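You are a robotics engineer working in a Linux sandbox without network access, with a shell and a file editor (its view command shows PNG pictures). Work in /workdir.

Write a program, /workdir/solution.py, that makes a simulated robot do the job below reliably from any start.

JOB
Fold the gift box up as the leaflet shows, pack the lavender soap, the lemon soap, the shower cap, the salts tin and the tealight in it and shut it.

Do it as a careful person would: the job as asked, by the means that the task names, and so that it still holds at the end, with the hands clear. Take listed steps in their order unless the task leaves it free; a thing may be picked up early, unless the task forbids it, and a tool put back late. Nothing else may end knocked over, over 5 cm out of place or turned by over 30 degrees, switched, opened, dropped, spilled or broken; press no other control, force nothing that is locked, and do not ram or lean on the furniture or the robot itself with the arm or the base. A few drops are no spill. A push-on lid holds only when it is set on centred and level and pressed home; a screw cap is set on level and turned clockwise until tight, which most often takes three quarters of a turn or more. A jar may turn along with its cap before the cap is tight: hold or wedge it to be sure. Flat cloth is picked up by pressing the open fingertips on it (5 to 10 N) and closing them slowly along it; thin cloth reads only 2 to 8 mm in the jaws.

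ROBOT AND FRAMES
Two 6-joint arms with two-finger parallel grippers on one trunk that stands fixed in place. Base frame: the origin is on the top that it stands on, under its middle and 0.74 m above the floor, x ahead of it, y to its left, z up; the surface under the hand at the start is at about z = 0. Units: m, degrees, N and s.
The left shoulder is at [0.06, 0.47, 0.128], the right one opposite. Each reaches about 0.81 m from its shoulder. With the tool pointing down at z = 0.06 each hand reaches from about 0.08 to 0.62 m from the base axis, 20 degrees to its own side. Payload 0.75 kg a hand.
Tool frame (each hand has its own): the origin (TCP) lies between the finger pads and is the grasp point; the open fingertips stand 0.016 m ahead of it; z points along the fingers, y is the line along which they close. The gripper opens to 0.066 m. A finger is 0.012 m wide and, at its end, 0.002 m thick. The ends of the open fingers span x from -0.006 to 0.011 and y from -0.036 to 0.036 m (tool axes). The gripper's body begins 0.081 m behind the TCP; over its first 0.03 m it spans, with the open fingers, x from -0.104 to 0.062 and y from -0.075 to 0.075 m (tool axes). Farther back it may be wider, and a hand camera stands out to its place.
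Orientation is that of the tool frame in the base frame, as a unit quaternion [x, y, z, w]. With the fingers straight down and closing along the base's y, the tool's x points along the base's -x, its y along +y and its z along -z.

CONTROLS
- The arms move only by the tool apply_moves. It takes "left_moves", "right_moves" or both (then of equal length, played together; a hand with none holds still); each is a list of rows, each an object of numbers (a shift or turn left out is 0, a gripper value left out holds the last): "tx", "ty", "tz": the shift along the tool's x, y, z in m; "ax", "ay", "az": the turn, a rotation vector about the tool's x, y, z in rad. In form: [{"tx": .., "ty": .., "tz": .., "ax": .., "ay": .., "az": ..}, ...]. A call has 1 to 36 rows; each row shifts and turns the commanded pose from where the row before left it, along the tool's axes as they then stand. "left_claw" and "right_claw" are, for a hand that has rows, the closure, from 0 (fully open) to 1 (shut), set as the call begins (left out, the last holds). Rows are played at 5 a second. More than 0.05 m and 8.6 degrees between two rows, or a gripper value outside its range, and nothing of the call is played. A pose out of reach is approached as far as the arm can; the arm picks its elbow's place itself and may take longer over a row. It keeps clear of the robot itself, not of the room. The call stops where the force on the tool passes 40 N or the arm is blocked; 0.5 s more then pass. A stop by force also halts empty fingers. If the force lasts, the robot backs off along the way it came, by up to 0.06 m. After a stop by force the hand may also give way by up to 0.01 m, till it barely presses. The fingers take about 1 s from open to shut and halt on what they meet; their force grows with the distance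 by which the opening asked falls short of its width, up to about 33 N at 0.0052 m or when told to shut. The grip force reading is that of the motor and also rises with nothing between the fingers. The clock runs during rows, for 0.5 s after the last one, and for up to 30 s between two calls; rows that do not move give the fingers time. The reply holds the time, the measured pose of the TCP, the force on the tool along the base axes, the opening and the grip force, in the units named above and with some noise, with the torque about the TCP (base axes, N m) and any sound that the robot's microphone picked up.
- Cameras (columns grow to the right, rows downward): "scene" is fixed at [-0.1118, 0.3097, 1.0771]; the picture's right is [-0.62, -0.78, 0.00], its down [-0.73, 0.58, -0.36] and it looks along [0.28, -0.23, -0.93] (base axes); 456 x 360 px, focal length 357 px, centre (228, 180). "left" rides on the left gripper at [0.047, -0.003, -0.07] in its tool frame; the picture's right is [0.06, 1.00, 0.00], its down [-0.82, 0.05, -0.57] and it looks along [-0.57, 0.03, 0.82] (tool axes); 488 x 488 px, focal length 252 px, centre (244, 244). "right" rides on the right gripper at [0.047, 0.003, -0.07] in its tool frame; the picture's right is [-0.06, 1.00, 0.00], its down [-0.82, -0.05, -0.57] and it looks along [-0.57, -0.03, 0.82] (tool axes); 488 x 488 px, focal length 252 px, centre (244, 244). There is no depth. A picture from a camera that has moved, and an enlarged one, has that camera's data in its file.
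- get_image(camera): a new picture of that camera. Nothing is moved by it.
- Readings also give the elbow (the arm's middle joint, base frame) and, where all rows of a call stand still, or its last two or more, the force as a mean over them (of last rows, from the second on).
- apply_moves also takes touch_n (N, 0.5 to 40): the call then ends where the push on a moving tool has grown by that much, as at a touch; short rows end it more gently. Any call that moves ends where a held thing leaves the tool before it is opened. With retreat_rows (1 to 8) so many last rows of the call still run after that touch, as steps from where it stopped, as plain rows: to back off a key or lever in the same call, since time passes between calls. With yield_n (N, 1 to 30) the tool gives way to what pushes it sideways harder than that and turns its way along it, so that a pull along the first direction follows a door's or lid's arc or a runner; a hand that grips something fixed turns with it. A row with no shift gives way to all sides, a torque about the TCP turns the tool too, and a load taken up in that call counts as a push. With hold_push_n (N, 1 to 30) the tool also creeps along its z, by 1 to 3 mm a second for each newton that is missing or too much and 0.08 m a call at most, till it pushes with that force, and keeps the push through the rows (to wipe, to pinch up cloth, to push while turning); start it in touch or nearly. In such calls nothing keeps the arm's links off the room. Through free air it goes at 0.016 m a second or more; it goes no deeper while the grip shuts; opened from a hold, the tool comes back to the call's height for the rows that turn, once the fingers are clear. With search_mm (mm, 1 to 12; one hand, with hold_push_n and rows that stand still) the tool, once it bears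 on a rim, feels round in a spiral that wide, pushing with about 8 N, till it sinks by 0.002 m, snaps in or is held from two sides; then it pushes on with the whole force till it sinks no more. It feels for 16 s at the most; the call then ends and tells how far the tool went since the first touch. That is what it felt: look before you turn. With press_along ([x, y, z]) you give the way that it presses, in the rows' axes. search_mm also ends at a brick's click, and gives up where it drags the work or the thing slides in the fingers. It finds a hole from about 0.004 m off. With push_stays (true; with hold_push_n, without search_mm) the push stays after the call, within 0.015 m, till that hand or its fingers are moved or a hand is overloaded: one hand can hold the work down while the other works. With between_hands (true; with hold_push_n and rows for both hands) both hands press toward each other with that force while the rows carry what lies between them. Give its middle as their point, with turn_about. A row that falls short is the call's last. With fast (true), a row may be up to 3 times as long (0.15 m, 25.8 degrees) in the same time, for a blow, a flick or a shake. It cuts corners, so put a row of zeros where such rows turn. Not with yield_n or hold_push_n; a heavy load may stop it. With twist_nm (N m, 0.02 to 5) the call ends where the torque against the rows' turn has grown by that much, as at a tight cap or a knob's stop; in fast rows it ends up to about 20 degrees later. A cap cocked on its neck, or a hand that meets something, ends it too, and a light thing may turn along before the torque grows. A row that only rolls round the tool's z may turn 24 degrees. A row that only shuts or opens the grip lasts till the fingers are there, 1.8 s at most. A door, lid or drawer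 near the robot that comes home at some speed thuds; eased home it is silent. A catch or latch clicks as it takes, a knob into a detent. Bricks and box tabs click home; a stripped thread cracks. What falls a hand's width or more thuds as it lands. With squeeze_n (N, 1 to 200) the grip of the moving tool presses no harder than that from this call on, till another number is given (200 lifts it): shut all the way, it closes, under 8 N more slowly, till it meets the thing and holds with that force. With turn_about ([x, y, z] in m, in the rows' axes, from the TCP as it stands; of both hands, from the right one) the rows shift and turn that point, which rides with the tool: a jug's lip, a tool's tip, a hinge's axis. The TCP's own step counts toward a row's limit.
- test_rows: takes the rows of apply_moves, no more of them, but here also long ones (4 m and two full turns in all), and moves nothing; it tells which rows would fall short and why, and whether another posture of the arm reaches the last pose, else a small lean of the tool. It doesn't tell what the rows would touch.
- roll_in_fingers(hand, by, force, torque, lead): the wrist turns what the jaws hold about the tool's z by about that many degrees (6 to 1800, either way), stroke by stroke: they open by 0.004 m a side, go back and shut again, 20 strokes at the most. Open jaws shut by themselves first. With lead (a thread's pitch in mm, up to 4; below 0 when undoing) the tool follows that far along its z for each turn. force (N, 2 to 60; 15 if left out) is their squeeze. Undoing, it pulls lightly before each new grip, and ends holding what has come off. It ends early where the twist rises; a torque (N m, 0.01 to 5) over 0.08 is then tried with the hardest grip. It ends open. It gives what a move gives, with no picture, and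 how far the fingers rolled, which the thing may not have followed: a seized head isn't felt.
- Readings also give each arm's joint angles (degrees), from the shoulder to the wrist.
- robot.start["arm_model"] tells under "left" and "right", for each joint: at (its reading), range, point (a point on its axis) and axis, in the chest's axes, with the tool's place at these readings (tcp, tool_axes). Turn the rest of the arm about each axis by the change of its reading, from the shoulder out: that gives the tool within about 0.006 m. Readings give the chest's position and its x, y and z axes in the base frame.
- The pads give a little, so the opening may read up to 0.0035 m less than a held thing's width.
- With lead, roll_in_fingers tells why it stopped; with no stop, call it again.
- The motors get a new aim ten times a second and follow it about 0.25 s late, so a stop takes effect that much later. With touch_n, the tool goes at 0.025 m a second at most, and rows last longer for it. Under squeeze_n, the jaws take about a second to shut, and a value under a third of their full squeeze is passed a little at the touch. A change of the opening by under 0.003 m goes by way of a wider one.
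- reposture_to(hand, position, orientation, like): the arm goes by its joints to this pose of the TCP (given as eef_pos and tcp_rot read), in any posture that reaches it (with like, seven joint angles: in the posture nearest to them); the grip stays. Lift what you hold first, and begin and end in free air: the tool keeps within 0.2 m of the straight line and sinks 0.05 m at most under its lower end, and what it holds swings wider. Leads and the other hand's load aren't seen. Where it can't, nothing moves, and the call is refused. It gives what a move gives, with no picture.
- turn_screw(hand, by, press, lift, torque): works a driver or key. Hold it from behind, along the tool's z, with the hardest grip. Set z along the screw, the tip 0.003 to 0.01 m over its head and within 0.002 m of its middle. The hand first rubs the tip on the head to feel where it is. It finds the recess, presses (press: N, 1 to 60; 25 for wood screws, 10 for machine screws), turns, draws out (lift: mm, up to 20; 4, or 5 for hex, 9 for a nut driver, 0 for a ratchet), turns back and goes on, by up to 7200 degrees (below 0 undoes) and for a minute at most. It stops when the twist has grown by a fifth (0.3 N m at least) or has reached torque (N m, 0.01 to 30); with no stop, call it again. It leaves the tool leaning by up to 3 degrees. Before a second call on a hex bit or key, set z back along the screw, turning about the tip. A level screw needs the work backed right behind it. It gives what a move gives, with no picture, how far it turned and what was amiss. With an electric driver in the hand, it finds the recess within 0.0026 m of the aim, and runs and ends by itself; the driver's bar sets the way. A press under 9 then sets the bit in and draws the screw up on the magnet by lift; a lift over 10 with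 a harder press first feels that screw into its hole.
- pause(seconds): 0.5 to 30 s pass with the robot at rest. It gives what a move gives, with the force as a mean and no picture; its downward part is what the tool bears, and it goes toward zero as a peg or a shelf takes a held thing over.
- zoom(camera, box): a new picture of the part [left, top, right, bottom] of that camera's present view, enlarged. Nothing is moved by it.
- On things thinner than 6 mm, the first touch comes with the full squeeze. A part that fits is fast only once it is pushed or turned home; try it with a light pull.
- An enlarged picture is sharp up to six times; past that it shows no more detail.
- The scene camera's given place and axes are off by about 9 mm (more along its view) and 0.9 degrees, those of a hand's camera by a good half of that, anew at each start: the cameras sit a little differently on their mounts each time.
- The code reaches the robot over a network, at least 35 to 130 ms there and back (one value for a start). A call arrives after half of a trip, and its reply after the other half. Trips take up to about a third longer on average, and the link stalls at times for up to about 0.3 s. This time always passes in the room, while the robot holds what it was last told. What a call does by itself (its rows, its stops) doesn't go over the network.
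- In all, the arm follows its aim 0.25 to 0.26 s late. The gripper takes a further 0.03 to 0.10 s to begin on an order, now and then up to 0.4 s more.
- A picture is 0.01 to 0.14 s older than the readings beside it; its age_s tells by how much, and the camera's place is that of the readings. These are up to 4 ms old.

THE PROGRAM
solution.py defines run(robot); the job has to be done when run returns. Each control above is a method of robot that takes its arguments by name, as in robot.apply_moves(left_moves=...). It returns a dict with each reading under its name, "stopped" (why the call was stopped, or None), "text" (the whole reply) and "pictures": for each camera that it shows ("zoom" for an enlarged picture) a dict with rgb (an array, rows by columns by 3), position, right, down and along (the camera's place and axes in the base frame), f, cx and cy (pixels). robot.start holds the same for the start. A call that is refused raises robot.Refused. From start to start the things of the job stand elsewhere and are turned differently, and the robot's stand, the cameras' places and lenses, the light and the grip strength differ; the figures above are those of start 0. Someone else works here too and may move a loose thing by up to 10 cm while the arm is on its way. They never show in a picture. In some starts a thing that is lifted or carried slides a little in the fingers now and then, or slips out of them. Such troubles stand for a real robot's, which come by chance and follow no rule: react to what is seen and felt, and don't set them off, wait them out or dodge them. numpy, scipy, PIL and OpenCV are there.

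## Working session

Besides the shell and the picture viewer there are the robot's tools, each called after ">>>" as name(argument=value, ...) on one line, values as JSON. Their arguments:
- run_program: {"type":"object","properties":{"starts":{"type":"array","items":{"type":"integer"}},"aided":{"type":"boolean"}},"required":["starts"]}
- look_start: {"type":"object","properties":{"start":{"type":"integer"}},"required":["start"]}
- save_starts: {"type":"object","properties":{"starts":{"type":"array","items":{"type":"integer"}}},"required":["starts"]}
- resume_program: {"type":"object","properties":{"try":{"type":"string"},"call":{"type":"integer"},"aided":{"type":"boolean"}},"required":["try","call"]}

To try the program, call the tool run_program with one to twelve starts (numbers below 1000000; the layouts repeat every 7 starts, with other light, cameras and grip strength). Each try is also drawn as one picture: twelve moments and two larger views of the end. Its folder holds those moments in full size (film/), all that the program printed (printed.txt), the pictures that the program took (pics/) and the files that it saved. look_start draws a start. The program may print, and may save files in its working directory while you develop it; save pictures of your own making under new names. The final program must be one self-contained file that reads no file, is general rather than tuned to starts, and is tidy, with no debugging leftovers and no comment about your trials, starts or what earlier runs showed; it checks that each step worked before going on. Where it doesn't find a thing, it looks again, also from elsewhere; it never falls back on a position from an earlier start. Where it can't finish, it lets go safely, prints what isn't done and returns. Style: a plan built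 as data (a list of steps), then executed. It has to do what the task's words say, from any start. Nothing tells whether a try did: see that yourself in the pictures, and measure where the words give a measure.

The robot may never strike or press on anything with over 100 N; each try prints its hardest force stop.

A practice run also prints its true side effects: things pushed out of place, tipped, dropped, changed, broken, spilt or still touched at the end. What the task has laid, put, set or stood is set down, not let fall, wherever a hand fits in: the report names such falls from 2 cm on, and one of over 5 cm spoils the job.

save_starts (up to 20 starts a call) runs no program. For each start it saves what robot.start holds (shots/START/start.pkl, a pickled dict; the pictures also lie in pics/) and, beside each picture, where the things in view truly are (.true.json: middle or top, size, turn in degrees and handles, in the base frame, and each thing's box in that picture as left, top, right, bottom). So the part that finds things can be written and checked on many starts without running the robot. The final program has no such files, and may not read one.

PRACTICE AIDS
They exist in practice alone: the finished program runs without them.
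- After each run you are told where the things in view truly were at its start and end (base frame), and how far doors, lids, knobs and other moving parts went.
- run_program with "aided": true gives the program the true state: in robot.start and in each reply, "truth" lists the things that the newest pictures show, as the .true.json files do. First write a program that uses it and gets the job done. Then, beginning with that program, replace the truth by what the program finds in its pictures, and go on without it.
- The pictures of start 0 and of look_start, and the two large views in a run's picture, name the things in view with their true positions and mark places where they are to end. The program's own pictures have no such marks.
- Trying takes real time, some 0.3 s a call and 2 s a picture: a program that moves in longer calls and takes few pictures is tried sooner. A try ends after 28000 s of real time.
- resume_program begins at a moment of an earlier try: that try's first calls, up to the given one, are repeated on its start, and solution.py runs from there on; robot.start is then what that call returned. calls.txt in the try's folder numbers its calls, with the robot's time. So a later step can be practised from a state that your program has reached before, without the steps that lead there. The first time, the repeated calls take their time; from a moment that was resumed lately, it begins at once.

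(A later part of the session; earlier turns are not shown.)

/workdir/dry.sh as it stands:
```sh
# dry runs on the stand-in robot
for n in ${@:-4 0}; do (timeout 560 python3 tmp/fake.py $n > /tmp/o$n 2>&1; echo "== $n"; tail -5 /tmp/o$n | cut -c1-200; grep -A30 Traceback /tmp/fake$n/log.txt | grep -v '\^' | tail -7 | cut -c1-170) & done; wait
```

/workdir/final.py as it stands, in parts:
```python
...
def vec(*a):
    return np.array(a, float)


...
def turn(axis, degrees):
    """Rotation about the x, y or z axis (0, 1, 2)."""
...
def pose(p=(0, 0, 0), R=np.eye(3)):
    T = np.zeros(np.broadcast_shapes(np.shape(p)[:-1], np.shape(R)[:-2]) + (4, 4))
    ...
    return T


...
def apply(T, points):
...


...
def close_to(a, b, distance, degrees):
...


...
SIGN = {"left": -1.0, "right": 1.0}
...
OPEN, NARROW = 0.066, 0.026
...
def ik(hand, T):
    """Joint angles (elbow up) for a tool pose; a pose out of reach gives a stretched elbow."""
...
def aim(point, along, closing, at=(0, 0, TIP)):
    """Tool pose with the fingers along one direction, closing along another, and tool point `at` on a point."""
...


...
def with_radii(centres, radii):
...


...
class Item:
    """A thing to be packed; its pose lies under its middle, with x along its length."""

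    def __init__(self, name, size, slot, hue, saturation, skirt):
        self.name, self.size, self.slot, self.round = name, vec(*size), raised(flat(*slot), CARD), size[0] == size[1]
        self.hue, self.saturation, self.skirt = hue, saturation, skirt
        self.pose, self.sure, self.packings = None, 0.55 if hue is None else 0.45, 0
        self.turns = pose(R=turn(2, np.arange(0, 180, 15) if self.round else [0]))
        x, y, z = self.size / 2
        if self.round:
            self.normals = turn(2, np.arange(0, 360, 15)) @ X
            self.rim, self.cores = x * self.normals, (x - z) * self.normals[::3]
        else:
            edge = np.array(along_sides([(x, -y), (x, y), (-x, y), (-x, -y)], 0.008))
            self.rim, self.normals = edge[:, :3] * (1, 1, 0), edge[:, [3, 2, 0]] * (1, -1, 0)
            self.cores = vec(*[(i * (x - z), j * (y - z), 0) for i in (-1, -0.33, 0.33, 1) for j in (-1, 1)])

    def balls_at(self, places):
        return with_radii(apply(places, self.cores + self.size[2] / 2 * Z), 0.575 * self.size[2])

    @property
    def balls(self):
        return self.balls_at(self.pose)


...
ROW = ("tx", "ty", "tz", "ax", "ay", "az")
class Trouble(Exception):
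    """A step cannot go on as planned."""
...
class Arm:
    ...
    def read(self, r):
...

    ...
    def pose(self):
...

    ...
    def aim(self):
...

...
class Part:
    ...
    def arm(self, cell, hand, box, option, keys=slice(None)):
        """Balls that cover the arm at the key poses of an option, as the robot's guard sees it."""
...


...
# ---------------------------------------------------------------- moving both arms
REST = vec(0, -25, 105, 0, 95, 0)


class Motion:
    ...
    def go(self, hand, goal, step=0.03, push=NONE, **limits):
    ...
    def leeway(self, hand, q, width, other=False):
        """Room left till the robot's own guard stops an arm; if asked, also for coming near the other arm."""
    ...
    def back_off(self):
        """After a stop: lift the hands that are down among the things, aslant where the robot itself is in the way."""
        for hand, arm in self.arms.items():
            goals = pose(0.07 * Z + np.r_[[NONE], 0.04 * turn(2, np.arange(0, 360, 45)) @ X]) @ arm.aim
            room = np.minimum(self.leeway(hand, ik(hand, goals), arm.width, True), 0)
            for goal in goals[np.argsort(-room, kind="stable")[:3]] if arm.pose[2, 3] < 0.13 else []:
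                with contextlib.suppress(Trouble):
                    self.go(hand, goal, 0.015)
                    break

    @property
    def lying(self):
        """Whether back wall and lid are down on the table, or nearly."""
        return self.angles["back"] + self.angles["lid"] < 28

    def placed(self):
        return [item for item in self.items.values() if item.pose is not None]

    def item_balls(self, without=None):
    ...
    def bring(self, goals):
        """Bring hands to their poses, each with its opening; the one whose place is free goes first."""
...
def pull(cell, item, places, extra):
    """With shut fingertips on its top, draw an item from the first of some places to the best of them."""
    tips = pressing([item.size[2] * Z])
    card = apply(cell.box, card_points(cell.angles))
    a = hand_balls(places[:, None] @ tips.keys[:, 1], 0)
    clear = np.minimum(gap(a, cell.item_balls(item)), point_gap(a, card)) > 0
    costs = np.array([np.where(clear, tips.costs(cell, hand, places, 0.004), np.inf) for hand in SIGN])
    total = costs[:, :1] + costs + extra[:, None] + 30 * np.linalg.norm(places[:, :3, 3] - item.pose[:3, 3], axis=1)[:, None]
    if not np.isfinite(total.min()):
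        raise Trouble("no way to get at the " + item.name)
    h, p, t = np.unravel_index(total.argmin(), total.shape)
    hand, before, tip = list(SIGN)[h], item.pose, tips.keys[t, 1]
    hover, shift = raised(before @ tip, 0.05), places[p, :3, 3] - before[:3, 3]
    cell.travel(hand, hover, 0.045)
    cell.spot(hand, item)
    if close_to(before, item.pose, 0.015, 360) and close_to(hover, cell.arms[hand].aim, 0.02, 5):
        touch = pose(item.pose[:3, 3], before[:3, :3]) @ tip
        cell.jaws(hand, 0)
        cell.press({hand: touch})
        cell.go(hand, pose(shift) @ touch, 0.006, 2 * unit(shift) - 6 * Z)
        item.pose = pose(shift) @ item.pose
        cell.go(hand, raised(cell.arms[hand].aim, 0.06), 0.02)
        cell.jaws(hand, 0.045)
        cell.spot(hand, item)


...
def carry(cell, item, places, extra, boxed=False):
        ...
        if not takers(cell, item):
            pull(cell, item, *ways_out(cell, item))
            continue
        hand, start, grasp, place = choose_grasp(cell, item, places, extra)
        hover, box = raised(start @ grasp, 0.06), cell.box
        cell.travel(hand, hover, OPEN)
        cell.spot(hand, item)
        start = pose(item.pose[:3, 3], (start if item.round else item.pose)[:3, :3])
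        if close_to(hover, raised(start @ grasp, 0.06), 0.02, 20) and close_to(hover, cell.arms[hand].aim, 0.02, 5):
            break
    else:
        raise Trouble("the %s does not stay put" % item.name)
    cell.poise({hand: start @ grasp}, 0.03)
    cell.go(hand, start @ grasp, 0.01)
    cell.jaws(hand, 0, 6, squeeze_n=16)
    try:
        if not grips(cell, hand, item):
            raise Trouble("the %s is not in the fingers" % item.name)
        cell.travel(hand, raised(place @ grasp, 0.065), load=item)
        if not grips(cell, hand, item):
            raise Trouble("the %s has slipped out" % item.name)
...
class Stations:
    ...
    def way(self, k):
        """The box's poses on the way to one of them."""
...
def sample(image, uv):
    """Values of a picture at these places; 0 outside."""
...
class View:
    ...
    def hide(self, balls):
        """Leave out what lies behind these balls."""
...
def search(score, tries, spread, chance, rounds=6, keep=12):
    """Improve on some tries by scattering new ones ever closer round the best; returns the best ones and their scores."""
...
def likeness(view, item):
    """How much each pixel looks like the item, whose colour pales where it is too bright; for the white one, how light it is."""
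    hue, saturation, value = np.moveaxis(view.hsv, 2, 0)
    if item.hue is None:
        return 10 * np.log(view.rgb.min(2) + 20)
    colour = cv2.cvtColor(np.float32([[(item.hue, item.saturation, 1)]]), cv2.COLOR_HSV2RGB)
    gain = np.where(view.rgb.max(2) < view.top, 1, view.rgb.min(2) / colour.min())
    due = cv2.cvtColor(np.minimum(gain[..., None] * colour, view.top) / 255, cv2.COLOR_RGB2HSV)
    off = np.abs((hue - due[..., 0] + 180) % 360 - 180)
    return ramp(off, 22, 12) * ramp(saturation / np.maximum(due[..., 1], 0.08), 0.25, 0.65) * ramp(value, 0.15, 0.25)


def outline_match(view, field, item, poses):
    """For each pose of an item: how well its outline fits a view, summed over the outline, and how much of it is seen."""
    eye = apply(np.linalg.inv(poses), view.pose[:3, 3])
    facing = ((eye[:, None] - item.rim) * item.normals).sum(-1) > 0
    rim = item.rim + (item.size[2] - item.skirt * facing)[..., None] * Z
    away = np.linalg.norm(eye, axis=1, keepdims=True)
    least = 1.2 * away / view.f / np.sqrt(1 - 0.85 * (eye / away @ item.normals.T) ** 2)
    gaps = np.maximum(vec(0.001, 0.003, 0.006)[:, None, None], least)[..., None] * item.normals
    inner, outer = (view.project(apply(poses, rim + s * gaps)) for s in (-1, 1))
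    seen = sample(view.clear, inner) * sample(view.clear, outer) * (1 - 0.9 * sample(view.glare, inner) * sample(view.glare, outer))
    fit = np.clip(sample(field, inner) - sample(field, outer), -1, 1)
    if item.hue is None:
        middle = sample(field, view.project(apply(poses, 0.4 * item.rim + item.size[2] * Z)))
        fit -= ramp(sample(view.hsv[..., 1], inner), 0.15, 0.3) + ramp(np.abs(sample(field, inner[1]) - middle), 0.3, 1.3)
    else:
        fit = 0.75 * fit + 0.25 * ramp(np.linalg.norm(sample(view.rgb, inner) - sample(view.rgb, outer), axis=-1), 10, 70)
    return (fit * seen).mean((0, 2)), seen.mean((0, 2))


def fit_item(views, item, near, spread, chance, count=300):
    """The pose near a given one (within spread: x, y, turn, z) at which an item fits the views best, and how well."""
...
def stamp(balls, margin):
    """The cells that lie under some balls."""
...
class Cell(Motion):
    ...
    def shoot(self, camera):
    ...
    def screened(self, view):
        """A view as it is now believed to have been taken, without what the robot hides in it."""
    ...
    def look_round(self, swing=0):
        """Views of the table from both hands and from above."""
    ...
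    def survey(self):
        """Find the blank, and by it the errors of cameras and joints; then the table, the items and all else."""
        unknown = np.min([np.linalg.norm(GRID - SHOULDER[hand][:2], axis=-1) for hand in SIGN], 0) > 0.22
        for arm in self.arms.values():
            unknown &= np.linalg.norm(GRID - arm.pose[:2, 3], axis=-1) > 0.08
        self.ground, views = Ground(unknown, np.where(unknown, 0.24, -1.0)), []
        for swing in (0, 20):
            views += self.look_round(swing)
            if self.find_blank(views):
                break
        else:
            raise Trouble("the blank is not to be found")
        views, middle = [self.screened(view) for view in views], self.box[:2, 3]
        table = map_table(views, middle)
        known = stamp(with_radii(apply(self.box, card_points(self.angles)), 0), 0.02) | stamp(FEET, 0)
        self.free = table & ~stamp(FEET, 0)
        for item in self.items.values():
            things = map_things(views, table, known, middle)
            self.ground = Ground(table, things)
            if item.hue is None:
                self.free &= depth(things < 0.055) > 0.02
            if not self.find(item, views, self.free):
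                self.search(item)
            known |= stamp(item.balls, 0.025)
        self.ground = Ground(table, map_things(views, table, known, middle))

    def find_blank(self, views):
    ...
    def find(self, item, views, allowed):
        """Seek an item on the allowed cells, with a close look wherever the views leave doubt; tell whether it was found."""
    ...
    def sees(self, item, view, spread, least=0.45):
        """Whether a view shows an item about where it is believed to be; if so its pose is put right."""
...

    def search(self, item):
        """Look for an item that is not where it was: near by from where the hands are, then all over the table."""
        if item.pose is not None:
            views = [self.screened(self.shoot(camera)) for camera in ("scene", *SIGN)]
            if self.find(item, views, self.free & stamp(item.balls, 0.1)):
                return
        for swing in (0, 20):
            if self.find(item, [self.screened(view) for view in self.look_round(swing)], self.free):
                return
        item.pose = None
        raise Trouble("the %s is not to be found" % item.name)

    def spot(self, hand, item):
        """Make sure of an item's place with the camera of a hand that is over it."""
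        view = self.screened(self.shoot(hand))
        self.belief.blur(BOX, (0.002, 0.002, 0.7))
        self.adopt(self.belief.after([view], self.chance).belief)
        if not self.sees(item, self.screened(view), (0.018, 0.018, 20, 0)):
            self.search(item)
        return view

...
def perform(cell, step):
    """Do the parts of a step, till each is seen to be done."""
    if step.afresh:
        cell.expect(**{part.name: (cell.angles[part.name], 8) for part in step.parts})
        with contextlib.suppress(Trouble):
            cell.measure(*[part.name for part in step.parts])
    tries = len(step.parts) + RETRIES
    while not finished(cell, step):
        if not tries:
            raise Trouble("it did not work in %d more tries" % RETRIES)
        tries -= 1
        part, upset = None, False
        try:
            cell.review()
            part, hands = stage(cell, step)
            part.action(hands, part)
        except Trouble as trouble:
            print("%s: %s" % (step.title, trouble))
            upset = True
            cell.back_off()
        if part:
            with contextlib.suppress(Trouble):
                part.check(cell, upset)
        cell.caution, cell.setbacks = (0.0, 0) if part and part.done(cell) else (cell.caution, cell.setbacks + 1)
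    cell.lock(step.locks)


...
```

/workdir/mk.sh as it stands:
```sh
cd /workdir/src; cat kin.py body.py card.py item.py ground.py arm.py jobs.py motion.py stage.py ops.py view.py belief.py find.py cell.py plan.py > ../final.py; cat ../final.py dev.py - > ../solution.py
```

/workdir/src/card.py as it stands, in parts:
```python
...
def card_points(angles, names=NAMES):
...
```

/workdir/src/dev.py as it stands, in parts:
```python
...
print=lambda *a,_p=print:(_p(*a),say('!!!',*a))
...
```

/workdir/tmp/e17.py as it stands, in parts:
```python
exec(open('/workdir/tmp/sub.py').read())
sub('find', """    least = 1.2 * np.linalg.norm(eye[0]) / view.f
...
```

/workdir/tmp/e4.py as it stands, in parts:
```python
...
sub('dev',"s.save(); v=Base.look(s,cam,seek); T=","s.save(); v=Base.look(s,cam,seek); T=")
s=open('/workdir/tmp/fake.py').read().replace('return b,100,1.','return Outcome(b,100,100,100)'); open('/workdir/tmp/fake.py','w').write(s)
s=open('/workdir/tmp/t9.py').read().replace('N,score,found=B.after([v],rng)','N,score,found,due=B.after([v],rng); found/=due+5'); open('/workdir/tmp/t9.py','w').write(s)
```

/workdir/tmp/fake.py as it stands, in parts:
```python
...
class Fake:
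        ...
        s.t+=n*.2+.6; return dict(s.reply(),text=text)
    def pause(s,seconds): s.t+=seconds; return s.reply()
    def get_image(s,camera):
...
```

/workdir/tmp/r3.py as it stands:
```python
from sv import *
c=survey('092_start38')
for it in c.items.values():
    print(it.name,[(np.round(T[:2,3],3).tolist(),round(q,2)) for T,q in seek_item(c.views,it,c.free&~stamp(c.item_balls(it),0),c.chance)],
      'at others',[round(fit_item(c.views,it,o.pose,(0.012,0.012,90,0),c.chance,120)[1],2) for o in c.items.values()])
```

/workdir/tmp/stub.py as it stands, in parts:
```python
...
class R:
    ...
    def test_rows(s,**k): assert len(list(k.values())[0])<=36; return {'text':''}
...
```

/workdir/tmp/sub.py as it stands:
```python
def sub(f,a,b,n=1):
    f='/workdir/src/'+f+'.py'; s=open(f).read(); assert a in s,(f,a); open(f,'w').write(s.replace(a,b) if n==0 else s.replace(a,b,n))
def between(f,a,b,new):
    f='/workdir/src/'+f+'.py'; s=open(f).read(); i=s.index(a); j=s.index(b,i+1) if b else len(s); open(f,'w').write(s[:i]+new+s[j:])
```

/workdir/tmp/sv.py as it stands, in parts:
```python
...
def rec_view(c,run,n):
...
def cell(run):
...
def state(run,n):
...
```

View /workdir/tmp/a.png

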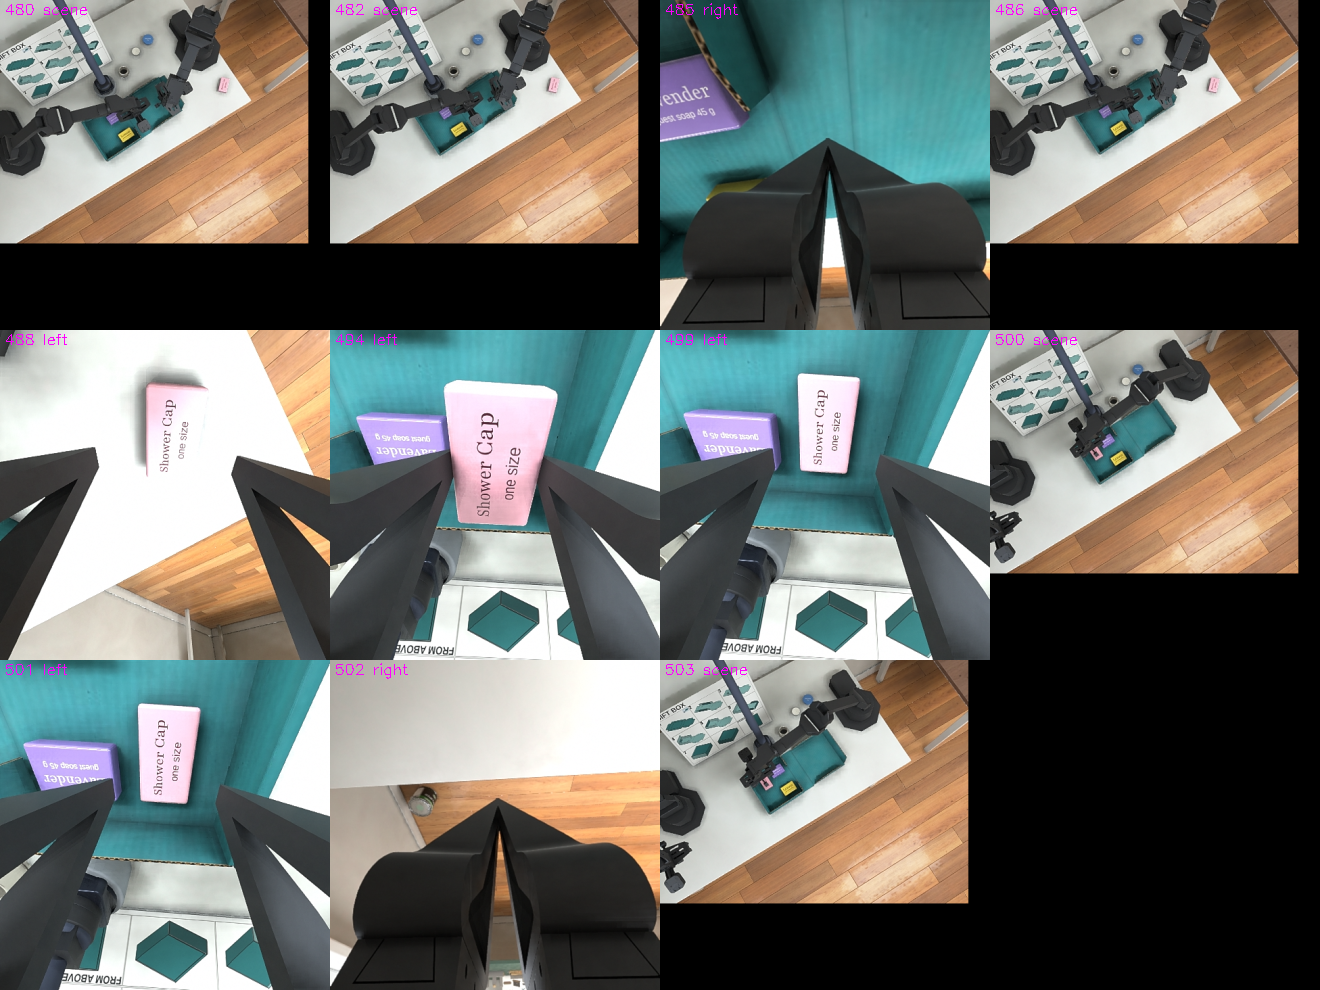

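```bash
cd /workdir/tmp && cat > r4.py <<'EOF'
from sv import *
for st,n,pts in ((498,499,[(250,75),(215,100),(285,110),(220,190),(270,200)]),(493,494,[(250,95),(185,120),(320,130),(200,260),(290,270)]),(487,488,[(260,90),(225,120),(295,130),(225,200),(280,200)])):
    c=state('092_start38',st); v=c.screened(rec_view(c,'092_start38',n)); it=c.items['shower cap']; L=likeness(v,it)
    print(n,'top',v.top)
    for x,y in pts: print('  ',v.raw[y,x],np.round(v.rgb[y,x]),np.round(v.hsv[y,x],2),'%.2f'%L[y,x])
EOF
python3 r4.py; grep -n "COVER\|def card_points\|def thinned" -A2 ../src/card.py ../src/jobs.py | head -30
```

```text
499 top 245.84213
   [254 244 254] [246. 246. 246.] [0.   0.   0.96] 0.00
   [255 247 255] [246. 246. 246.] [0.   0.   0.96] 0.00
   [255 220 241] [246. 222. 236.] [3.2503e+02 1.0000e-01 9.6000e-01] 0.00
   [255 245 255] [246. 246. 246.] [0.   0.   0.96] 0.00
   [255 228 248] [246. 231. 243.] [3.1087e+02 6.0000e-02 9.6000e-01] 1.00
494 top 241.4211
   [255 255 255] [241. 241. 241.] [0.   0.   0.95] 0.00
   [255 228 252] [241. 239. 241.] [3.0e+02 1.0e-02 9.5e-01] 0.00
   [255 219 242] [241. 230. 240.] [3.0574e+02 5.0000e-02 9.5000e-01] 0.81
   [222 172 185] [215. 180. 183.] [3.553e+02 1.600e-01 8.400e-01] 0.71
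   [255 197 213] [241. 206. 211.] [3.5202e+02 1.5000e-01 9.5000e-01] 0.00
488 top 249.96288
   [255 224 244] [250. 224. 244.] [3.141e+02 1.000e-01 9.800e-01] 1.00
   [255 214 231] [250. 214. 231.] [3.312e+02 1.400e-01 9.800e-01] 1.00
   [255 255 255] [250. 250. 250.] [0.   0.   0.98] 0.00
   [253 254 254] [250. 250. 250.] [0.   0.   0.98] 0.00
   [255 255 255] [250. 250. 250.] [0.   0.   0.98] 0.00
../src/card.py:77:COVER = {name: make_cover(PANELS[name][3]) for name in NAMES}
../src/card.py-78-
../src/card.py-79-
../src/card.py:80:def card_points(angles, names=NAMES):
../src/card.py-81-    places = frames(angles)
../src/card.py:82:    return np.concatenate([apply(places[name], COVER[name]) for name in names])
../src/card.py-83-
../src/card.py-84-
../src/card.py:85:def thinned(points, step=0.02):
../src/card.py-86-    """Of the points in each cell of a grid, the one farthest from the box's long axis."""
../src/card.py-87-    points = points[np.argsort(-np.abs(points[:, 0]) - 0.3 * np.abs(points[:, 1]))]
```

```bash
cd /workdir && cat > tmp/e18.py <<'EOF'
exec(open('/workdir/tmp/sub.py').read())
sub('find', """    off = np.abs((hue - due[..., 0] + 180) % 360 - 180)
""", """    off = np.min([np.abs((hue - shade + 180) % 360 - 180) for shade in (item.hue, (item.hue + due[..., 0]) / 2, due[..., 0])], 0)
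""")
sub('find', """        fit = 0.75 * fit + 0.25 *""", """        fit = np.maximum(fit, 0.4 * sample(view.glare, inner) * sample(view.teal, outer) + np.minimum(fit, 0))
        fit = 0.75 * fit + 0.25 *""")
between('motion', "        for hand, arm in self.arms.items():\n            goals = pose(0.07 * Z", "    @property\n    def lying", '''        for hand, arm in self.arms.items():
            if arm.pose[2, 3] < 0.13:
                q = ik(hand, pose(vec(0.2, 0.5, 1)[:, None, None] * ESCAPES) @ arm.aim)
                room = np.minimum(self.leeway(hand, q, arm.width, True), 0.006).sum(0)
                shifts = (shift for shift in ESCAPES[np.argsort(-room, kind="stable")] if self.may_shift(hand, shift))
                for shift in itertools.islice(shifts, 4):
                    with contextlib.suppress(Trouble):
                        self.go(hand, pose(shift) @ arm.aim, 0.015)
                        break

    def may_shift(self, hand, shift):
        """Whether the robot's own guard lets a hand go this way."""
        row = dict(zip(ROW, map(float, shift @ self.arms[hand].command[:3, :3] / 5)))
        return "fall short" not in self.robot.test_rows(**{hand + "_moves": [row] * 5})["text"]

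''')
sub('motion', "REST = vec(0, -25, 105, 0, 95, 0)\n", """REST = vec(0, -25, 105, 0, 95, 0)
ESCAPES = vec(0.07 * Z, *[up * Z + aside * turn(2, heading) @ X for up, aside in ((0.07, 0.035), (0.05, 0.06)) for heading in range(0, 360, 45)])
""")
sub('motion', "room = np.minimum(self.leeway(hand, q, arm.width, True), 0.006).sum(0)\n", "room = np.minimum(self.leeway(hand, q, arm.width, True), 0.006).sum(0)\n                room += 0.004 * max(self.setbacks - 2, 0) * self.chance.random(len(room)) * (room < 0)\n")
between('cell', "    def search(self, item):", "    def spot(", '''    def search(self, item):
        """Look for an item that is not where it was: near by from where the hands are, then all over the table."""
        card = apply(self.box, card_points(self.angles))
        for swing in [None] * (item.pose is not None) + [0, 20]:
            views = [self.shoot(camera) for camera in ("scene", *SIGN)] if swing is None else self.look_round(swing)
            for view in views:
                self.screened(view).hide(with_radii(card[card[:, 2] > 0.028], 0.005))
            if self.find(item, views, self.free & stamp(item.balls, 0.1) if swing is None else self.free):
                return
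        item.pose = None
        raise Trouble("the %s is not to be found" % item.name)

''')
sub('cell', """            self.search(item)
        return view
""", """            self.search(item)
            self.sees(item, view, (0.01, 0.01, 8, 0), 0.3)
        return view
""")
sub('stage', """    if close_to(before, item.pose, 0.015, 360) and close_to(hover, cell.arms[hand].aim, 0.02, 5):
        touch = pose(item.pose[:3, 3], before[:3, :3]) @ tip
""", """    if close_to(before, item.pose, 0.015, 360):
        touch = pose(item.pose[:3, 3], before[:3, :3]) @ tip
        cell.bring({hand: (hover, 0)})
""")
sub('stage', """0.02, 20) and close_to(hover, cell.arms[hand].aim, 0.02, 5):
            break
    else:
        raise Trouble("the %s does not stay put" % item.name)
""", """0.02, 20):
            break
    else:
        raise Trouble("the %s does not stay put" % item.name)
    cell.bring({hand: (hover, OPEN)})
""")
sub('plan', """            upset = True
            cell.back_off()
""", """            upset = True
            cell.caution *= 1 if isinstance(trouble, Short) else 0.5
            cell.back_off()
""")
s=open('/workdir/tmp/fake.py').read()
s=s.replace("    def pause(s,seconds)","    def test_rows(s,**k): return dict(text='every row is in reach')\n    def pause(s,seconds)")
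open('/workdir/tmp/fake.py','w').write(s)
EOF
python3 tmp/e18.py && sh mk.sh </dev/null && sed -n '/^def make_cover/,/^COVER/p' src/card.py && cat > tmp/r5.py <<'EOF'
# item scores in every recorded hand view: at the truth, and the best elsewhere
from sv import *
run=sys.argv[1]; sts=sorted(int(re.findall(r'st(\d+)\.pkl',f)[0]) for f in glob.glob(f'/workdir/runs/{run}/st[0-9]*.pkl'))
for n in map(int,sys.argv[2:]):
    c=state(run,max(s for s in sts if s<=n)); v=c.screened(rec_view(c,run,n)); out=[]
    for it in c.items.values():
        t=v.truth.get(it.name)
        if t:
            T=pose(vec(*t['centre'])-it.size[2]/2*Z,turn(2,t['yaw'])); out.append('%s %.2f'%(it.name[:3],fit_item([v],it,T,(0.018,0.018,20,0),c.chance)[1]))
    print(n,v.camera,*out)
EOF
cd tmp; python3 r5.py 092_start38 488 494 499 500 501; python3 r3.py | cut -c1-150; python3 r2.py 091_start47 091_start103 091_start100 091_start105 091_start107
```

```text
def make_cover(outline, gap=0.02):
    """Points that cover a panel."""
    grid = np.mgrid[-0.16:0.16:gap, -0.21:0.37:gap].reshape(2, -1).T
    xy = np.r_[np.array(along_sides(outline, 0.015))[:, :2], grid[inside(outline, grid)], outline]
    return np.c_[xy, np.full(len(xy), CARD / 2)]


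COVER = {name: make_cover(PANELS[name][3]) for name in NAMES}
488 left sho 0.62 lav -0.00 lem -0.00 sal -0.00 tea -0.00
494 left sho 0.58 lav 0.57 lem 0.12 sal -0.00 tea -0.00
499 left sho 0.66 lav 0.79 lem 0.10 sal -0.00 tea -0.00
500 scene sho 0.33 lav 0.91 lem 0.99 sal 0.96 tea 1.00
501 left sho 0.81 lav 0.67 lem 0.10 sal -0.00 tea -0.00
shower cap [([0.279, 0.477], np.float64(0.71)), ([0.132, 0.353], np.float64(0.22)), ([0.145, 0.373], np.float64(0.1))] at others [np.float64(0.72), np
lavender soap [([0.13, 0.354], np.float64(0.86)), ([0.289, 0.446], np.float64(0.11)), ([0.349, 0.51], np.float64(0.07))] at others [np.float64(0.2), n
lemon soap [([0.163, 0.258], np.float64(0.94)), ([0.403, 0.175], np.float64(0.15)), ([0.425, 0.283], np.float64(0.15))] at others [np.float64(0.18), n
salts tin [([0.067, 0.104], np.float64(0.93)), ([0.381, 0.184], np.float64(0.19)), ([0.349, -0.716], np.float64(0.08))] at others [np.float64(0.16), n
tealight [([0.324, 0.235], np.float64(0.85)), ([0.021, 0.082], np.float64(0.45)), ([0.352, 0.2], np.float64(0.39))] at others [np.float64(-0.09), np.f
091_start47 0.59
091_start103 0.72
091_start100 0.80
091_start105 0.88
091_start107 0.81
```

```bash
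cd /workdir && n=$(grep -n -m1 "STEP raise" runs/092_start51/log.txt | cut -d: -f1); sed -n "$n,\$p" runs/092_start51/log.txt | cut -c1-135 | grep -B7 -A4 "force on the tool" | head -70; sed -n '/^def crease_back/,$p' src/ops.py
```

```text
 * 653 scene x1 0.92 box 176 56 176 e(4 0 -0.2) 0s
  655 r t1301 at -37 227 103 err 0.6 -1.8 -1.2 F 0 0 1 w65.8     
  656 l t1306 at -32 -111 68 err 2.8 0.5 -0.5 F 0 0 1 w0.1     
 * 657 right x1 0.79 box 175 57 176 e(3 1 -0.3) 0s
PART lid tuck_lid 657 t1306 real1863 right box 175 57 176 e(3 1 -0.3)
  658 l t1308 at -35 -99 35 err -0.4 1.4 1.5 F 1 -1 1 w0.1     
  659 r t1313 at -39 70 66 err -0.5 0.6 8.2 F 3 19 8 w65.8     
  660 r t1314 at -39 70 65 err -1.1 0.5 6.9 F 1 2 1 w65.8 s-8 stopped in row 3 (right hand): the force on the tool passed its limit at 
!!! raise the back wall and shut the lid: stopped in row 3 (right hand): the force on the tool passed its limit at 42 N (the readings a
  661 l t1316 at -38 -98 105 err -0.1 2.1 -0.3 F 0 1 -2 w0.1     
  662 r t1318 at -38 69 131 err 1.4 -0.8 -3.4 F -1 0 -1 w65.7 s-8    
PEEK lid
  663 l t1324 at -97 -421 260 err -1.2 -0.3 -2.3 F -1 -1 0 w0.1     
--
  667 r t1336 at -37 227 105 err 0.6 -1 0.6 F -1 0 0 w65.8     
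  668 l t1341 at -32 -108 69 err 3.1 3.1 0.1 F 1 1 1 w0.1     
 * 669 right x1 0.80 box 177 69 177 e(3 1 0.2) 0s
PART lid tuck_lid 669 t1341 real1915 right box 177 69 177 e(3 1 0.2)
  670 l t1343 at -35 -98 35 err -0.1 1.7 1.4 F 1 -4 2 w0.1     
  671 r t1348 at -38 70 64 err 0.2 0.7 6.2 F 2 14 2 w65.8     
  672 r t1349 at -39 69 64 err -1.1 -0.3 6.1 F 1 21 14 w65.8 s-6    
  673 r t1350 at -40 69 63 err -1.5 0 5.6 F 1 1 2 w65.8 s-12 stopped in row 3 (right hand): the force on the tool passed its limit at 4
!!! raise the back wall and shut the lid: stopped in row 3 (right hand): the force on the tool passed its limit at 42 N (the readings a
  674 l t1353 at -37 -99 105 err 0.4 0.4 -0.1 F 0 1 -2 w0.1     
  675 r t1355 at -39 69 125 err 0.7 -0.5 -8.4 F 0 0 -1 w65.7 s-12    
PEEK lid
  676 l t1360 at -105 -408 261 err -0.2 -2 -0.7 F -1 0 0 w0.1     
def crease_back(team, fold):
    """Lift the lid by a wing, so that it is the back wall's crease that bends, and let it down again."""
    cell, way = team.cell, team.work.way
    start, top = (cell.angles["back"], cell.angles["lid"]), back_bend(cell, fold)
    end = 0.42 * vec(*top)
    team.pin()
    team.lead([raised(wing_pose(way, *start), height) for height in (0.035, 0.024, 0.012, 0)])
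    with team.pinching(20):
        team.lead([wing_pose(way, *pair) for pair in steps(6.5, start, top)], brace=NONE)
        cell.wait(fold.dwell)
        team.lead([wing_pose(way, *pair) for pair in steps(7, top, end)])
    team.lead([pose(vec(0, -0.2, 1) * height) @ wing_pose(way, *end) for height in (0.02, 0.04, 0.06)])
    team.look(back=(0.8 * end[0], 10), lid=(end[1] + start[1] / 2, 3 + abs(start[1]) + end[1]))


def raise_lid(team, fold):
    """Swing back wall and lid over to set their creases; the other hand holds the box down, then keeps it from sliding."""
    cell, way, guard = team.cell, team.work.way, team.hold.way
    stops = raising(cell)

    def swing(*pairs):
        return [lid_pose(way, *pair) for pair in steps(7, *pairs)]
    approach = (0.048, 0.02), (0.044, 0), (0.04, -0.018), (0.02, -0.018), (0.004, -0.016), (0, -0.008), (0, 0)
    team.pin()
    team.lead([pose((0, *shift)) @ lid_pose(way, *stops[0]) for shift in approach], brace=NONE)
    team.lead(swing(*stops))
    team.guide([pose((0, -0.025, 0.055)) @ team.hold.keys[0], raised(stop_pose(guard, 0.012), 0.035)])
    team.look_on(back=(85, 10), lid=(20, 10))
    if cell.angles["back"] < 65:
        raise Trouble("the back wall has not come up")
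    team.guide([raised(stop_pose(guard, 0.012), 0.018), stop_pose(guard, 0.012), stop_pose(guard)])
    team.lead(swing(stops[-1][:2], (90, fold.top)))
    cell.wait(fold.dwell)
    team.lead(swing((90, fold.top), (36, 22)) + [pose((0, 0.02, 0.01)) @ lid_pose(way, 36, 22)])
    team.guide([stop_pose(guard, 0.012), raised(stop_pose(guard, 0.012), 0.035)])
    team.look_on(back=(46, 10), lid=(33, 10))


def steer_flap(team, start, top):
    """One hand brings the lid down and backs the box, while the other bends the flap in past the front wall."""
    cell, way, guard = team.cell, team.work.way, team.hold.way
    team.guide([raised(stop_pose(guard, 0.012), 0.018), stop_pose(guard, 0.012), stop_pose(guard)])
    team.lead([pose(shift * Y) @ hook_pose(way, *start) for shift in (0.06, 0.045, 0.03, 0.015, 0)]
              + [hook_pose(way, *pair) for pair in steps(9, start, (90, 65))])
    team.sink()
    team.guide([stop_pose(guard, 0.035), raised(stop_pose(guard, 0.045), 0.045), raised(stop_pose(guard, 0.04), 0.1)])
    team.look_on(back=(89, 3), lid=(65, 6))
    lid, flap = cell.angles["lid"], cell.angles["flap"]

    def hooked(*angles):
        return [hook_pose(way, 90, a + 65 - lid) for a in angles]
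    team.guide([flap_pose(guard, lid, flap, off) for off in (0.02, 0.01, 0.004, 0)])
    for pairs in steps(8, (lid, flap), (lid + 2, top)), steps(3, (lid + 2, top), (80, top)):
        team.guide([flap_pose(guard, *pair) for pair in pairs], 2 * Y, hooked(*[a for a, _ in pairs]))
        team.sink()
    cell.expect(lid=(80, 10))
    team.guide([pose((0, *shift)) @ flap_pose(guard, 80, top) for shift in ((-0.001, 0), (-0.005, 0.002), (-0.012, 0.01))],
               work=hooked(82, 84, 85))


def tuck_lid(team, fold):
    """Get the flap in behind the front wall, unless it is there already, and press the lid home."""
    cell, way, guard = team.cell, team.work.way, team.hold.way
    home = press_pose(guard, on_lid(guard, 90, 90, 0.15))
    if cell.angles["lid"] < 78:
        steer_flap(team, (cell.angles["back"], cell.angles["lid"]), fold.top)
    else:
        team.lead([pose(shift * Y) @ hook_pose(way, 90, 82) for shift in (0.06, 0.045, 0.03, 0.015, 0)])
    team.guide([pose((0, -0.035, 0.05)) @ home, raised(home, 0.05)])
    team.guide([raised(home, height) for height in (0.035, 0.025, 0.015, 0.007, 0)], -(4 + 4 * min(cell.setbacks, 2)) * Z)
    team.lead([pose(vec(0, 0.6, 1) * height) @ hook_pose(way, 90, 87) for height in (0.01, 0.03, 0.06)])
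    cell.wait(fold.dwell)
    team.guide([pose(vec(0, -0.8, 1) * height) @ home for height in (0.004, 0.02, 0.05, 0.09)])
    cell.jaws(team.holder, OPEN, 4)
    if cell.shows_contents(team.holder):
        cell.expect(back=(60, 10), lid=(52, 10), flap=(55, 20))
        raise Trouble("the lid has sprung open")
    team.look_on(back=(88, 3), lid=(92, 6), flap=(87, 3))
```

```bash
cd /workdir && python3 - <<'EOF'
exec(open('/workdir/tmp/sub.py').read())
sub('cell',"card[card[:, 2] > 0.028], 0.005)","card[card[:, 2] > 0.03], 0.01)")
EOF
n=$(grep -n -m1 "STEP see that" runs/092_start51/log.txt | cut -d: -f1); sed -n "$n,\$p" runs/092_start51/log.txt | grep -e '^ \*' -e RESULT -e PART -e SLIDE -e '^  68[0-9]'| cut -c1-175 | tail -32; grep RESULT runs/092_start51/log.txt | cut -c8-60 | tr '\n' '|'; sed -n '/    def sink/,/^$/p' src/ops.py; S=400 C=3 python3 tmp/pics.py 092_start51 653-669
```

```text
RESULT back 15.3~3.1 21.7 lid=-1(-0.9) OK
 * 624 scene x1 0.82 box 176 49 176 e(3 1 2.4) back=16~3(21.7) 0s
 * 630 right x2 0.89 box 176 50 176 e(3 2 2.3) back=20~2(21.7) 0s
PART lid raise_lid 630 t1233 real1767 right box 176 50 176 e(3 2 2.3)
 * 639 left x2 0.92 box 176 59 176 e(4 1 0.4) back=89~8() lid=13~8(9.5) 1s
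 * 647 left x1 0.88 box 176 57 176 e(4 1 0.2) 0s
 * 652 right x1 0.98 box 176 57 176 e(4 1 -0.0) lid=30~1(29.3) 1s
RESULT lid 29.7~1.3 29.3 back=46(46.0) OK
 * 653 scene x1 0.92 box 176 56 176 e(4 0 -0.2) 0s
 * 657 right x1 0.79 box 175 57 176 e(3 1 -0.3) 0s
PART lid tuck_lid 657 t1306 real1863 right box 175 57 176 e(3 1 -0.3)
 * 665 right x1 0.97 box 177 66 177 e(3 -2 0.1) back ear+=96~1(97.1) back ear-=96~1(96.6) 1s
RESULT lid 31.3~1.4 29.5 back=45(46.1) back=45(46.1) NOT DONE
 * 666 scene x1 0.97 box 178 68 177 e(4 0 0.1) 0s
 * 669 right x1 0.80 box 177 69 177 e(3 1 0.2) 0s
PART lid tuck_lid 669 t1341 real1915 right box 177 69 177 e(3 1 0.2)
 * 678 right x1 0.96 box 178 76 179 e(3 -1 0.1) 1s
RESULT lid 28.8~1.7 29.0 back=46(44.7) back=46(44.7) NOT DONE
 * 679 scene x1 0.97 box 179 77 179 e(4 0 -0.0) 0s
  680 r t1372 at -36 232 100 err 2.1 1.4 -3.5 F 1 1 0 w65.8     
  681 l t1378 at -32 -110 67 err 3.4 0.7 -1.8 F 0 -1 0 w0.1     
 * 682 right x1 0.78 box 178 78 179 e(3 1 -0.2) 0s
PART lid tuck_lid 682 t1378 real1972 right box 178 78 179 e(3 1 -0.2)
  683 l t1380 at -36 -97 36 err -1.2 3 2 F -1 -1 0 w0.1     
  684 r t1384 at -39 71 62 err -0.6 1.6 4.6 F 3 12 4 w65.8     
  685 r t1385 at -39 70 62 err -1.3 0.7 4.7 F 3 19 13 w65.8 s-5    
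  686 r t1387 at -40 69 63 err -2.4 -0.2 4.9 F 4 22 17 w65.8 s-9    
  687 l t1389 at -35 -140 134 err -0.2 -0.6 -0.1 F 0 0 -2 w0.1     
  688 l t1391 at -34 -139 134 err 1.1 -0.4 -0.4 F 0 1 -1 w65.8     
 * 689 left x1 0.90 box 179 78 179 e(2 0 0.1) back=92~1(91.0) lid=59~1(60.4) back ear+=97~3(105.8) 0s
 * 703 left x1 0.96 box 180 80 179 e(2 -1 -0.1) back ear+=97~3(89.6) 0s
RESULT lid 91.4~0.7 94.4 back=88(87.8) back=88(87.8) OK
side- 87.4~0.5 87.7 OK|side+ 87.7~0.4 88.4 OK|front ear- 87.8~0.5 87.9 OK|back ear- 87.8~0.7 87.5 OK|front ear+ 87.4~0.5 87.4 OK|back ear+ 88.6~0.7 87.8 OK|front 48.8~1.3 49.1 top=49(47.9) inner=7(7.3) OK|front 89.1~1.8 89.6 top=81(80.1) inner=99(99.0) OK|wing- 96.5~0.6 94.7 OK|flap 67.3~0.8 66.3 OK|wing+ 93.8~0.5 94.0 OK|back 15.3~3.1 21.7 lid=-1(-0.9) OK|lid 29.7~1.3 29.3 back=46(46.0) OK|lid 31.3~1.4 29.5 back=45(46.1) back=45(46.1) NOT DON|lid 28.8~1.7 29.0 back=46(44.7) back=46(44.7) NOT DON|lid 91.4~0.7 94.4 back=88(87.8) back=88(87.8) OK|    def sink(self):
        """Where the card holds the soft arm up, aim lower by that much."""
        arm = self.cell.arms[self.hand]
        for _ in range(2):
            if abs((arm.pose - arm.aim)[2, 3]) > 0.002:
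                arm.trim()
                self.cell.play({self.hand: [arm.aim] * 2})
```

View /workdir/tmp/a.png

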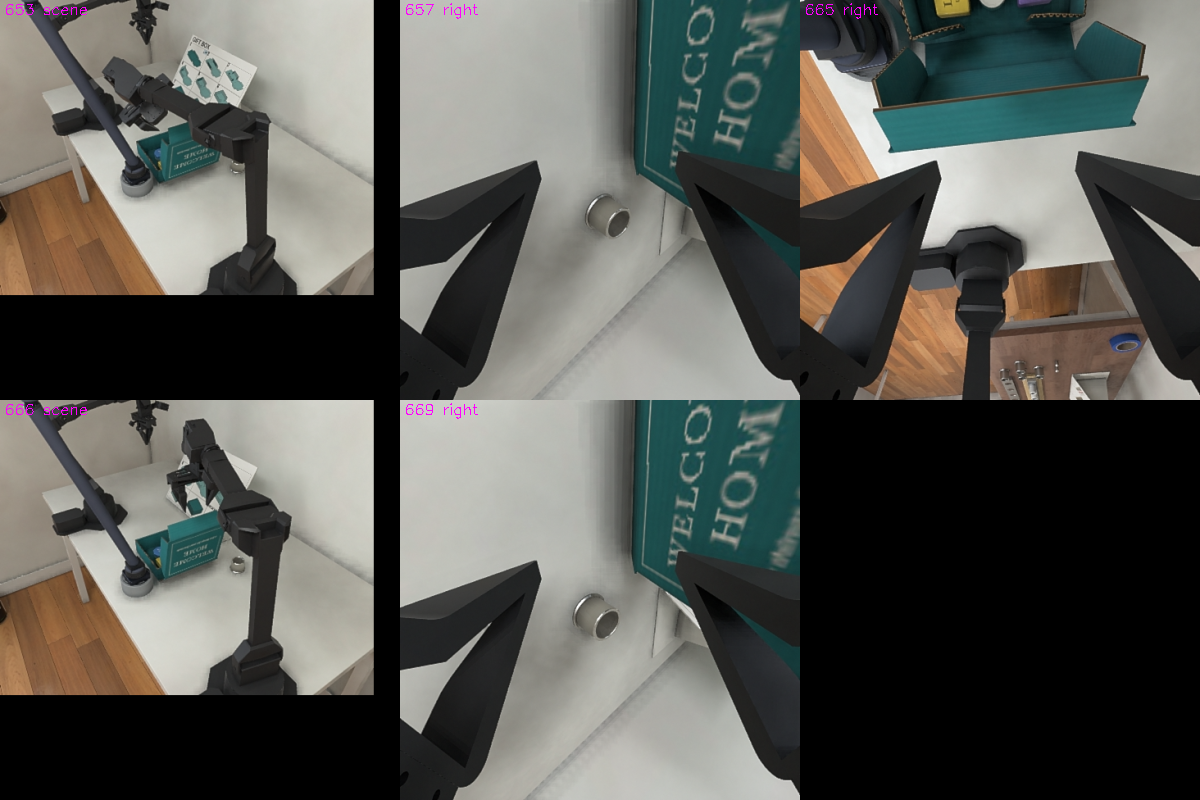

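```bash
cd /workdir && for r in 092_start51 092_start38 085_start13 085_start15 085_start17 085_start19 084_start12 084_start14 084_start9; do n=$(grep -n "PART lid tuck_lid" runs/$r/log.txt | tail -1 | cut -d: -f1); [ -z "$n" ] && continue; h=$(sed -n ${n}p runs/$r/log.txt | grep -o -e right -e left | cut -c1); echo -n "$r: "; sed -n "$n,\$p" runs/$r/log.txt | grep "^  [0-9]* $h " | head -8 | awk '{printf "[z%s F%s,%s %s] ", $11,$14,$15,$17}'; echo; done
```

```text
092_start51: [z4.6 F12,4 ] [z4.7 F19,13 s-5] [z4.9 F22,17 s-9] [z1.5 F9,9 s-9] [z1.5 F5,5 s-9] [z0.4 F0,4 s-9] [z-10.7 F0,-1 s-9] [z-8.7 F-1,-1 s-9] 
092_start38: [z0.3 F4,1 ] [z0.8 F2,2 ] [z2.1 F3,5 ] [z2.1 F3,6 s-2] [z1.8 F5,4 s-4] [z-1.5 F0,2 s-4] [z-5 F-2,0 s-4] [z-4.9 F1,-3 s-4] 
085_start13: [z4.4 F3,2 ] [z8.3 F4,2 ] [z7 F2,4 ] [z5.5 F0,0 ] [z3.2 F-3,0 ] [z2.7 F0,-1 ] [z-2.3 F0,0 ] 
085_start15: [z3.6 F2,1 ] [z6.3 F2,2 ] [z6.3 F1,3 ] [z4.1 F0,0 ] [z3.5 F-2,-2 ] [z-1.6 F0,0 ] 
085_start17: [z1.3 F3,0 ] [z2.6 F5,2 ] [z2.8 F4,4 ] [z-0.1 F0,0 ] [z0.9 F-2,1 ] [z-2.4 F0,0 ] 
084_start12: [z4.3 F3,2 ] [z7 F3,4 ] [z5 F1,7 ] [z3.2 F1,0 ] [z-1.6 F0,-2 ] [z3.6 F-2,-1 ] [z6 F-1,0 ] 
084_start14: [z3.3 F2,1 ] [z5.6 F2,0 ] [z3.4 F5,0 ] [z0.5 F-2,0 ] [z-0.2 F-3,-1 ] [z1.8 F1,-1 ] [z0 F1,-2 ] 
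084_start9: [z0.4 F3,1 ] [z2.6 F4,2 ] [z5.1 F2,4 ] [z1.7 F0,0 ] [z-1.4 F0,-2 ] [z1.2 F-2,-1 ] [z0.7 F0,0 ] 
```

```bash
cd /workdir && python3 - <<'EOF'
exec(open('/workdir/tmp/sub.py').read())
sub('ops','"""Where the card holds the soft arm up, aim lower by that much."""','"""Where the card holds the soft arm up, aim lower by that much, unless it resists hard."""')
sub('ops',"if abs((arm.pose - arm.aim)[2, 3]) > 0.002:","if abs((arm.pose - arm.aim)[2, 3]) > 0.002 and np.linalg.norm(arm.force) < 14:")
EOF
sh mk.sh </dev/null; sh dry.sh 4 2; cat > tmp/r6.py <<'EOF'
# exercise back_off, search and find offline
from sv import *
c=state('093_start47',32)
class Rb:
    start=c.robot.start
    def test_rows(s,**k): return dict(text='ok')
c.robot=Rb(); c.go=lambda hand,goal,step:(print(hand,np.round(goal[:3,3]-c.arms[hand].aim[:3,3],3)),(_ for _ in ()).throw(Trouble()))
c.back_off(); c.setbacks=5; c.back_off()
c=state('092_start38',498); vs=iter([500,501,502,501,501,501]); c.shoot=lambda cam:rec_view(c,'092_start38',next(vs)); c.approach=lambda p:print('approach',p) or 'left'
it=c.items['shower cap']; c.search(it); print(it.pose[:3,3])
EOF
cd tmp; python3 r6.py
```

```text
== 4
The box is folded, packed and shut.
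ok sim 974 cpu 17.3
== 2
The box is folded, packed and shut.
ok sim 1167 cpu 27.8
left [0.   0.06 0.05]
left [-0.042  0.042  0.05 ]
left [0.    0.035 0.07 ]
left [-0.025  0.025  0.07 ]
left [0.   0.06 0.05]
left [-0.042  0.042  0.05 ]
left [0.    0.035 0.07 ]
left [-0.025  0.025  0.07 ]
[ 0.14660332 -0.08190197  0.        ]
```

```bash
cd /workdir && python3 - <<'EOF'
exec(open('/workdir/tmp/sub.py').read())
sub('motion',"room += 0.004 * max(self.setbacks - 2, 0) * self.chance.random(len(room)) * (room < 0)","room -= np.linalg.norm(ESCAPES[:, :2], axis=1) / (1 + self.setbacks)")
EOF
sh mk.sh </dev/null; (cd tmp; python3 r6.py); sh dry.sh 4 2
```

```text
left [0.   0.   0.07]
left [0.    0.035 0.07 ]
left [-0.025  0.025  0.07 ]
left [0.025 0.025 0.07 ]
left [0.   0.06 0.05]
left [-0.042  0.042  0.05 ]
left [0.    0.035 0.07 ]
left [-0.025  0.025  0.07 ]
[ 0.14660332 -0.08190197  0.        ]
== 4
The box is folded, packed and shut.
ok sim 974 cpu 16.7
== 2
The box is folded, packed and shut.
ok sim 1167 cpu 27.4
```

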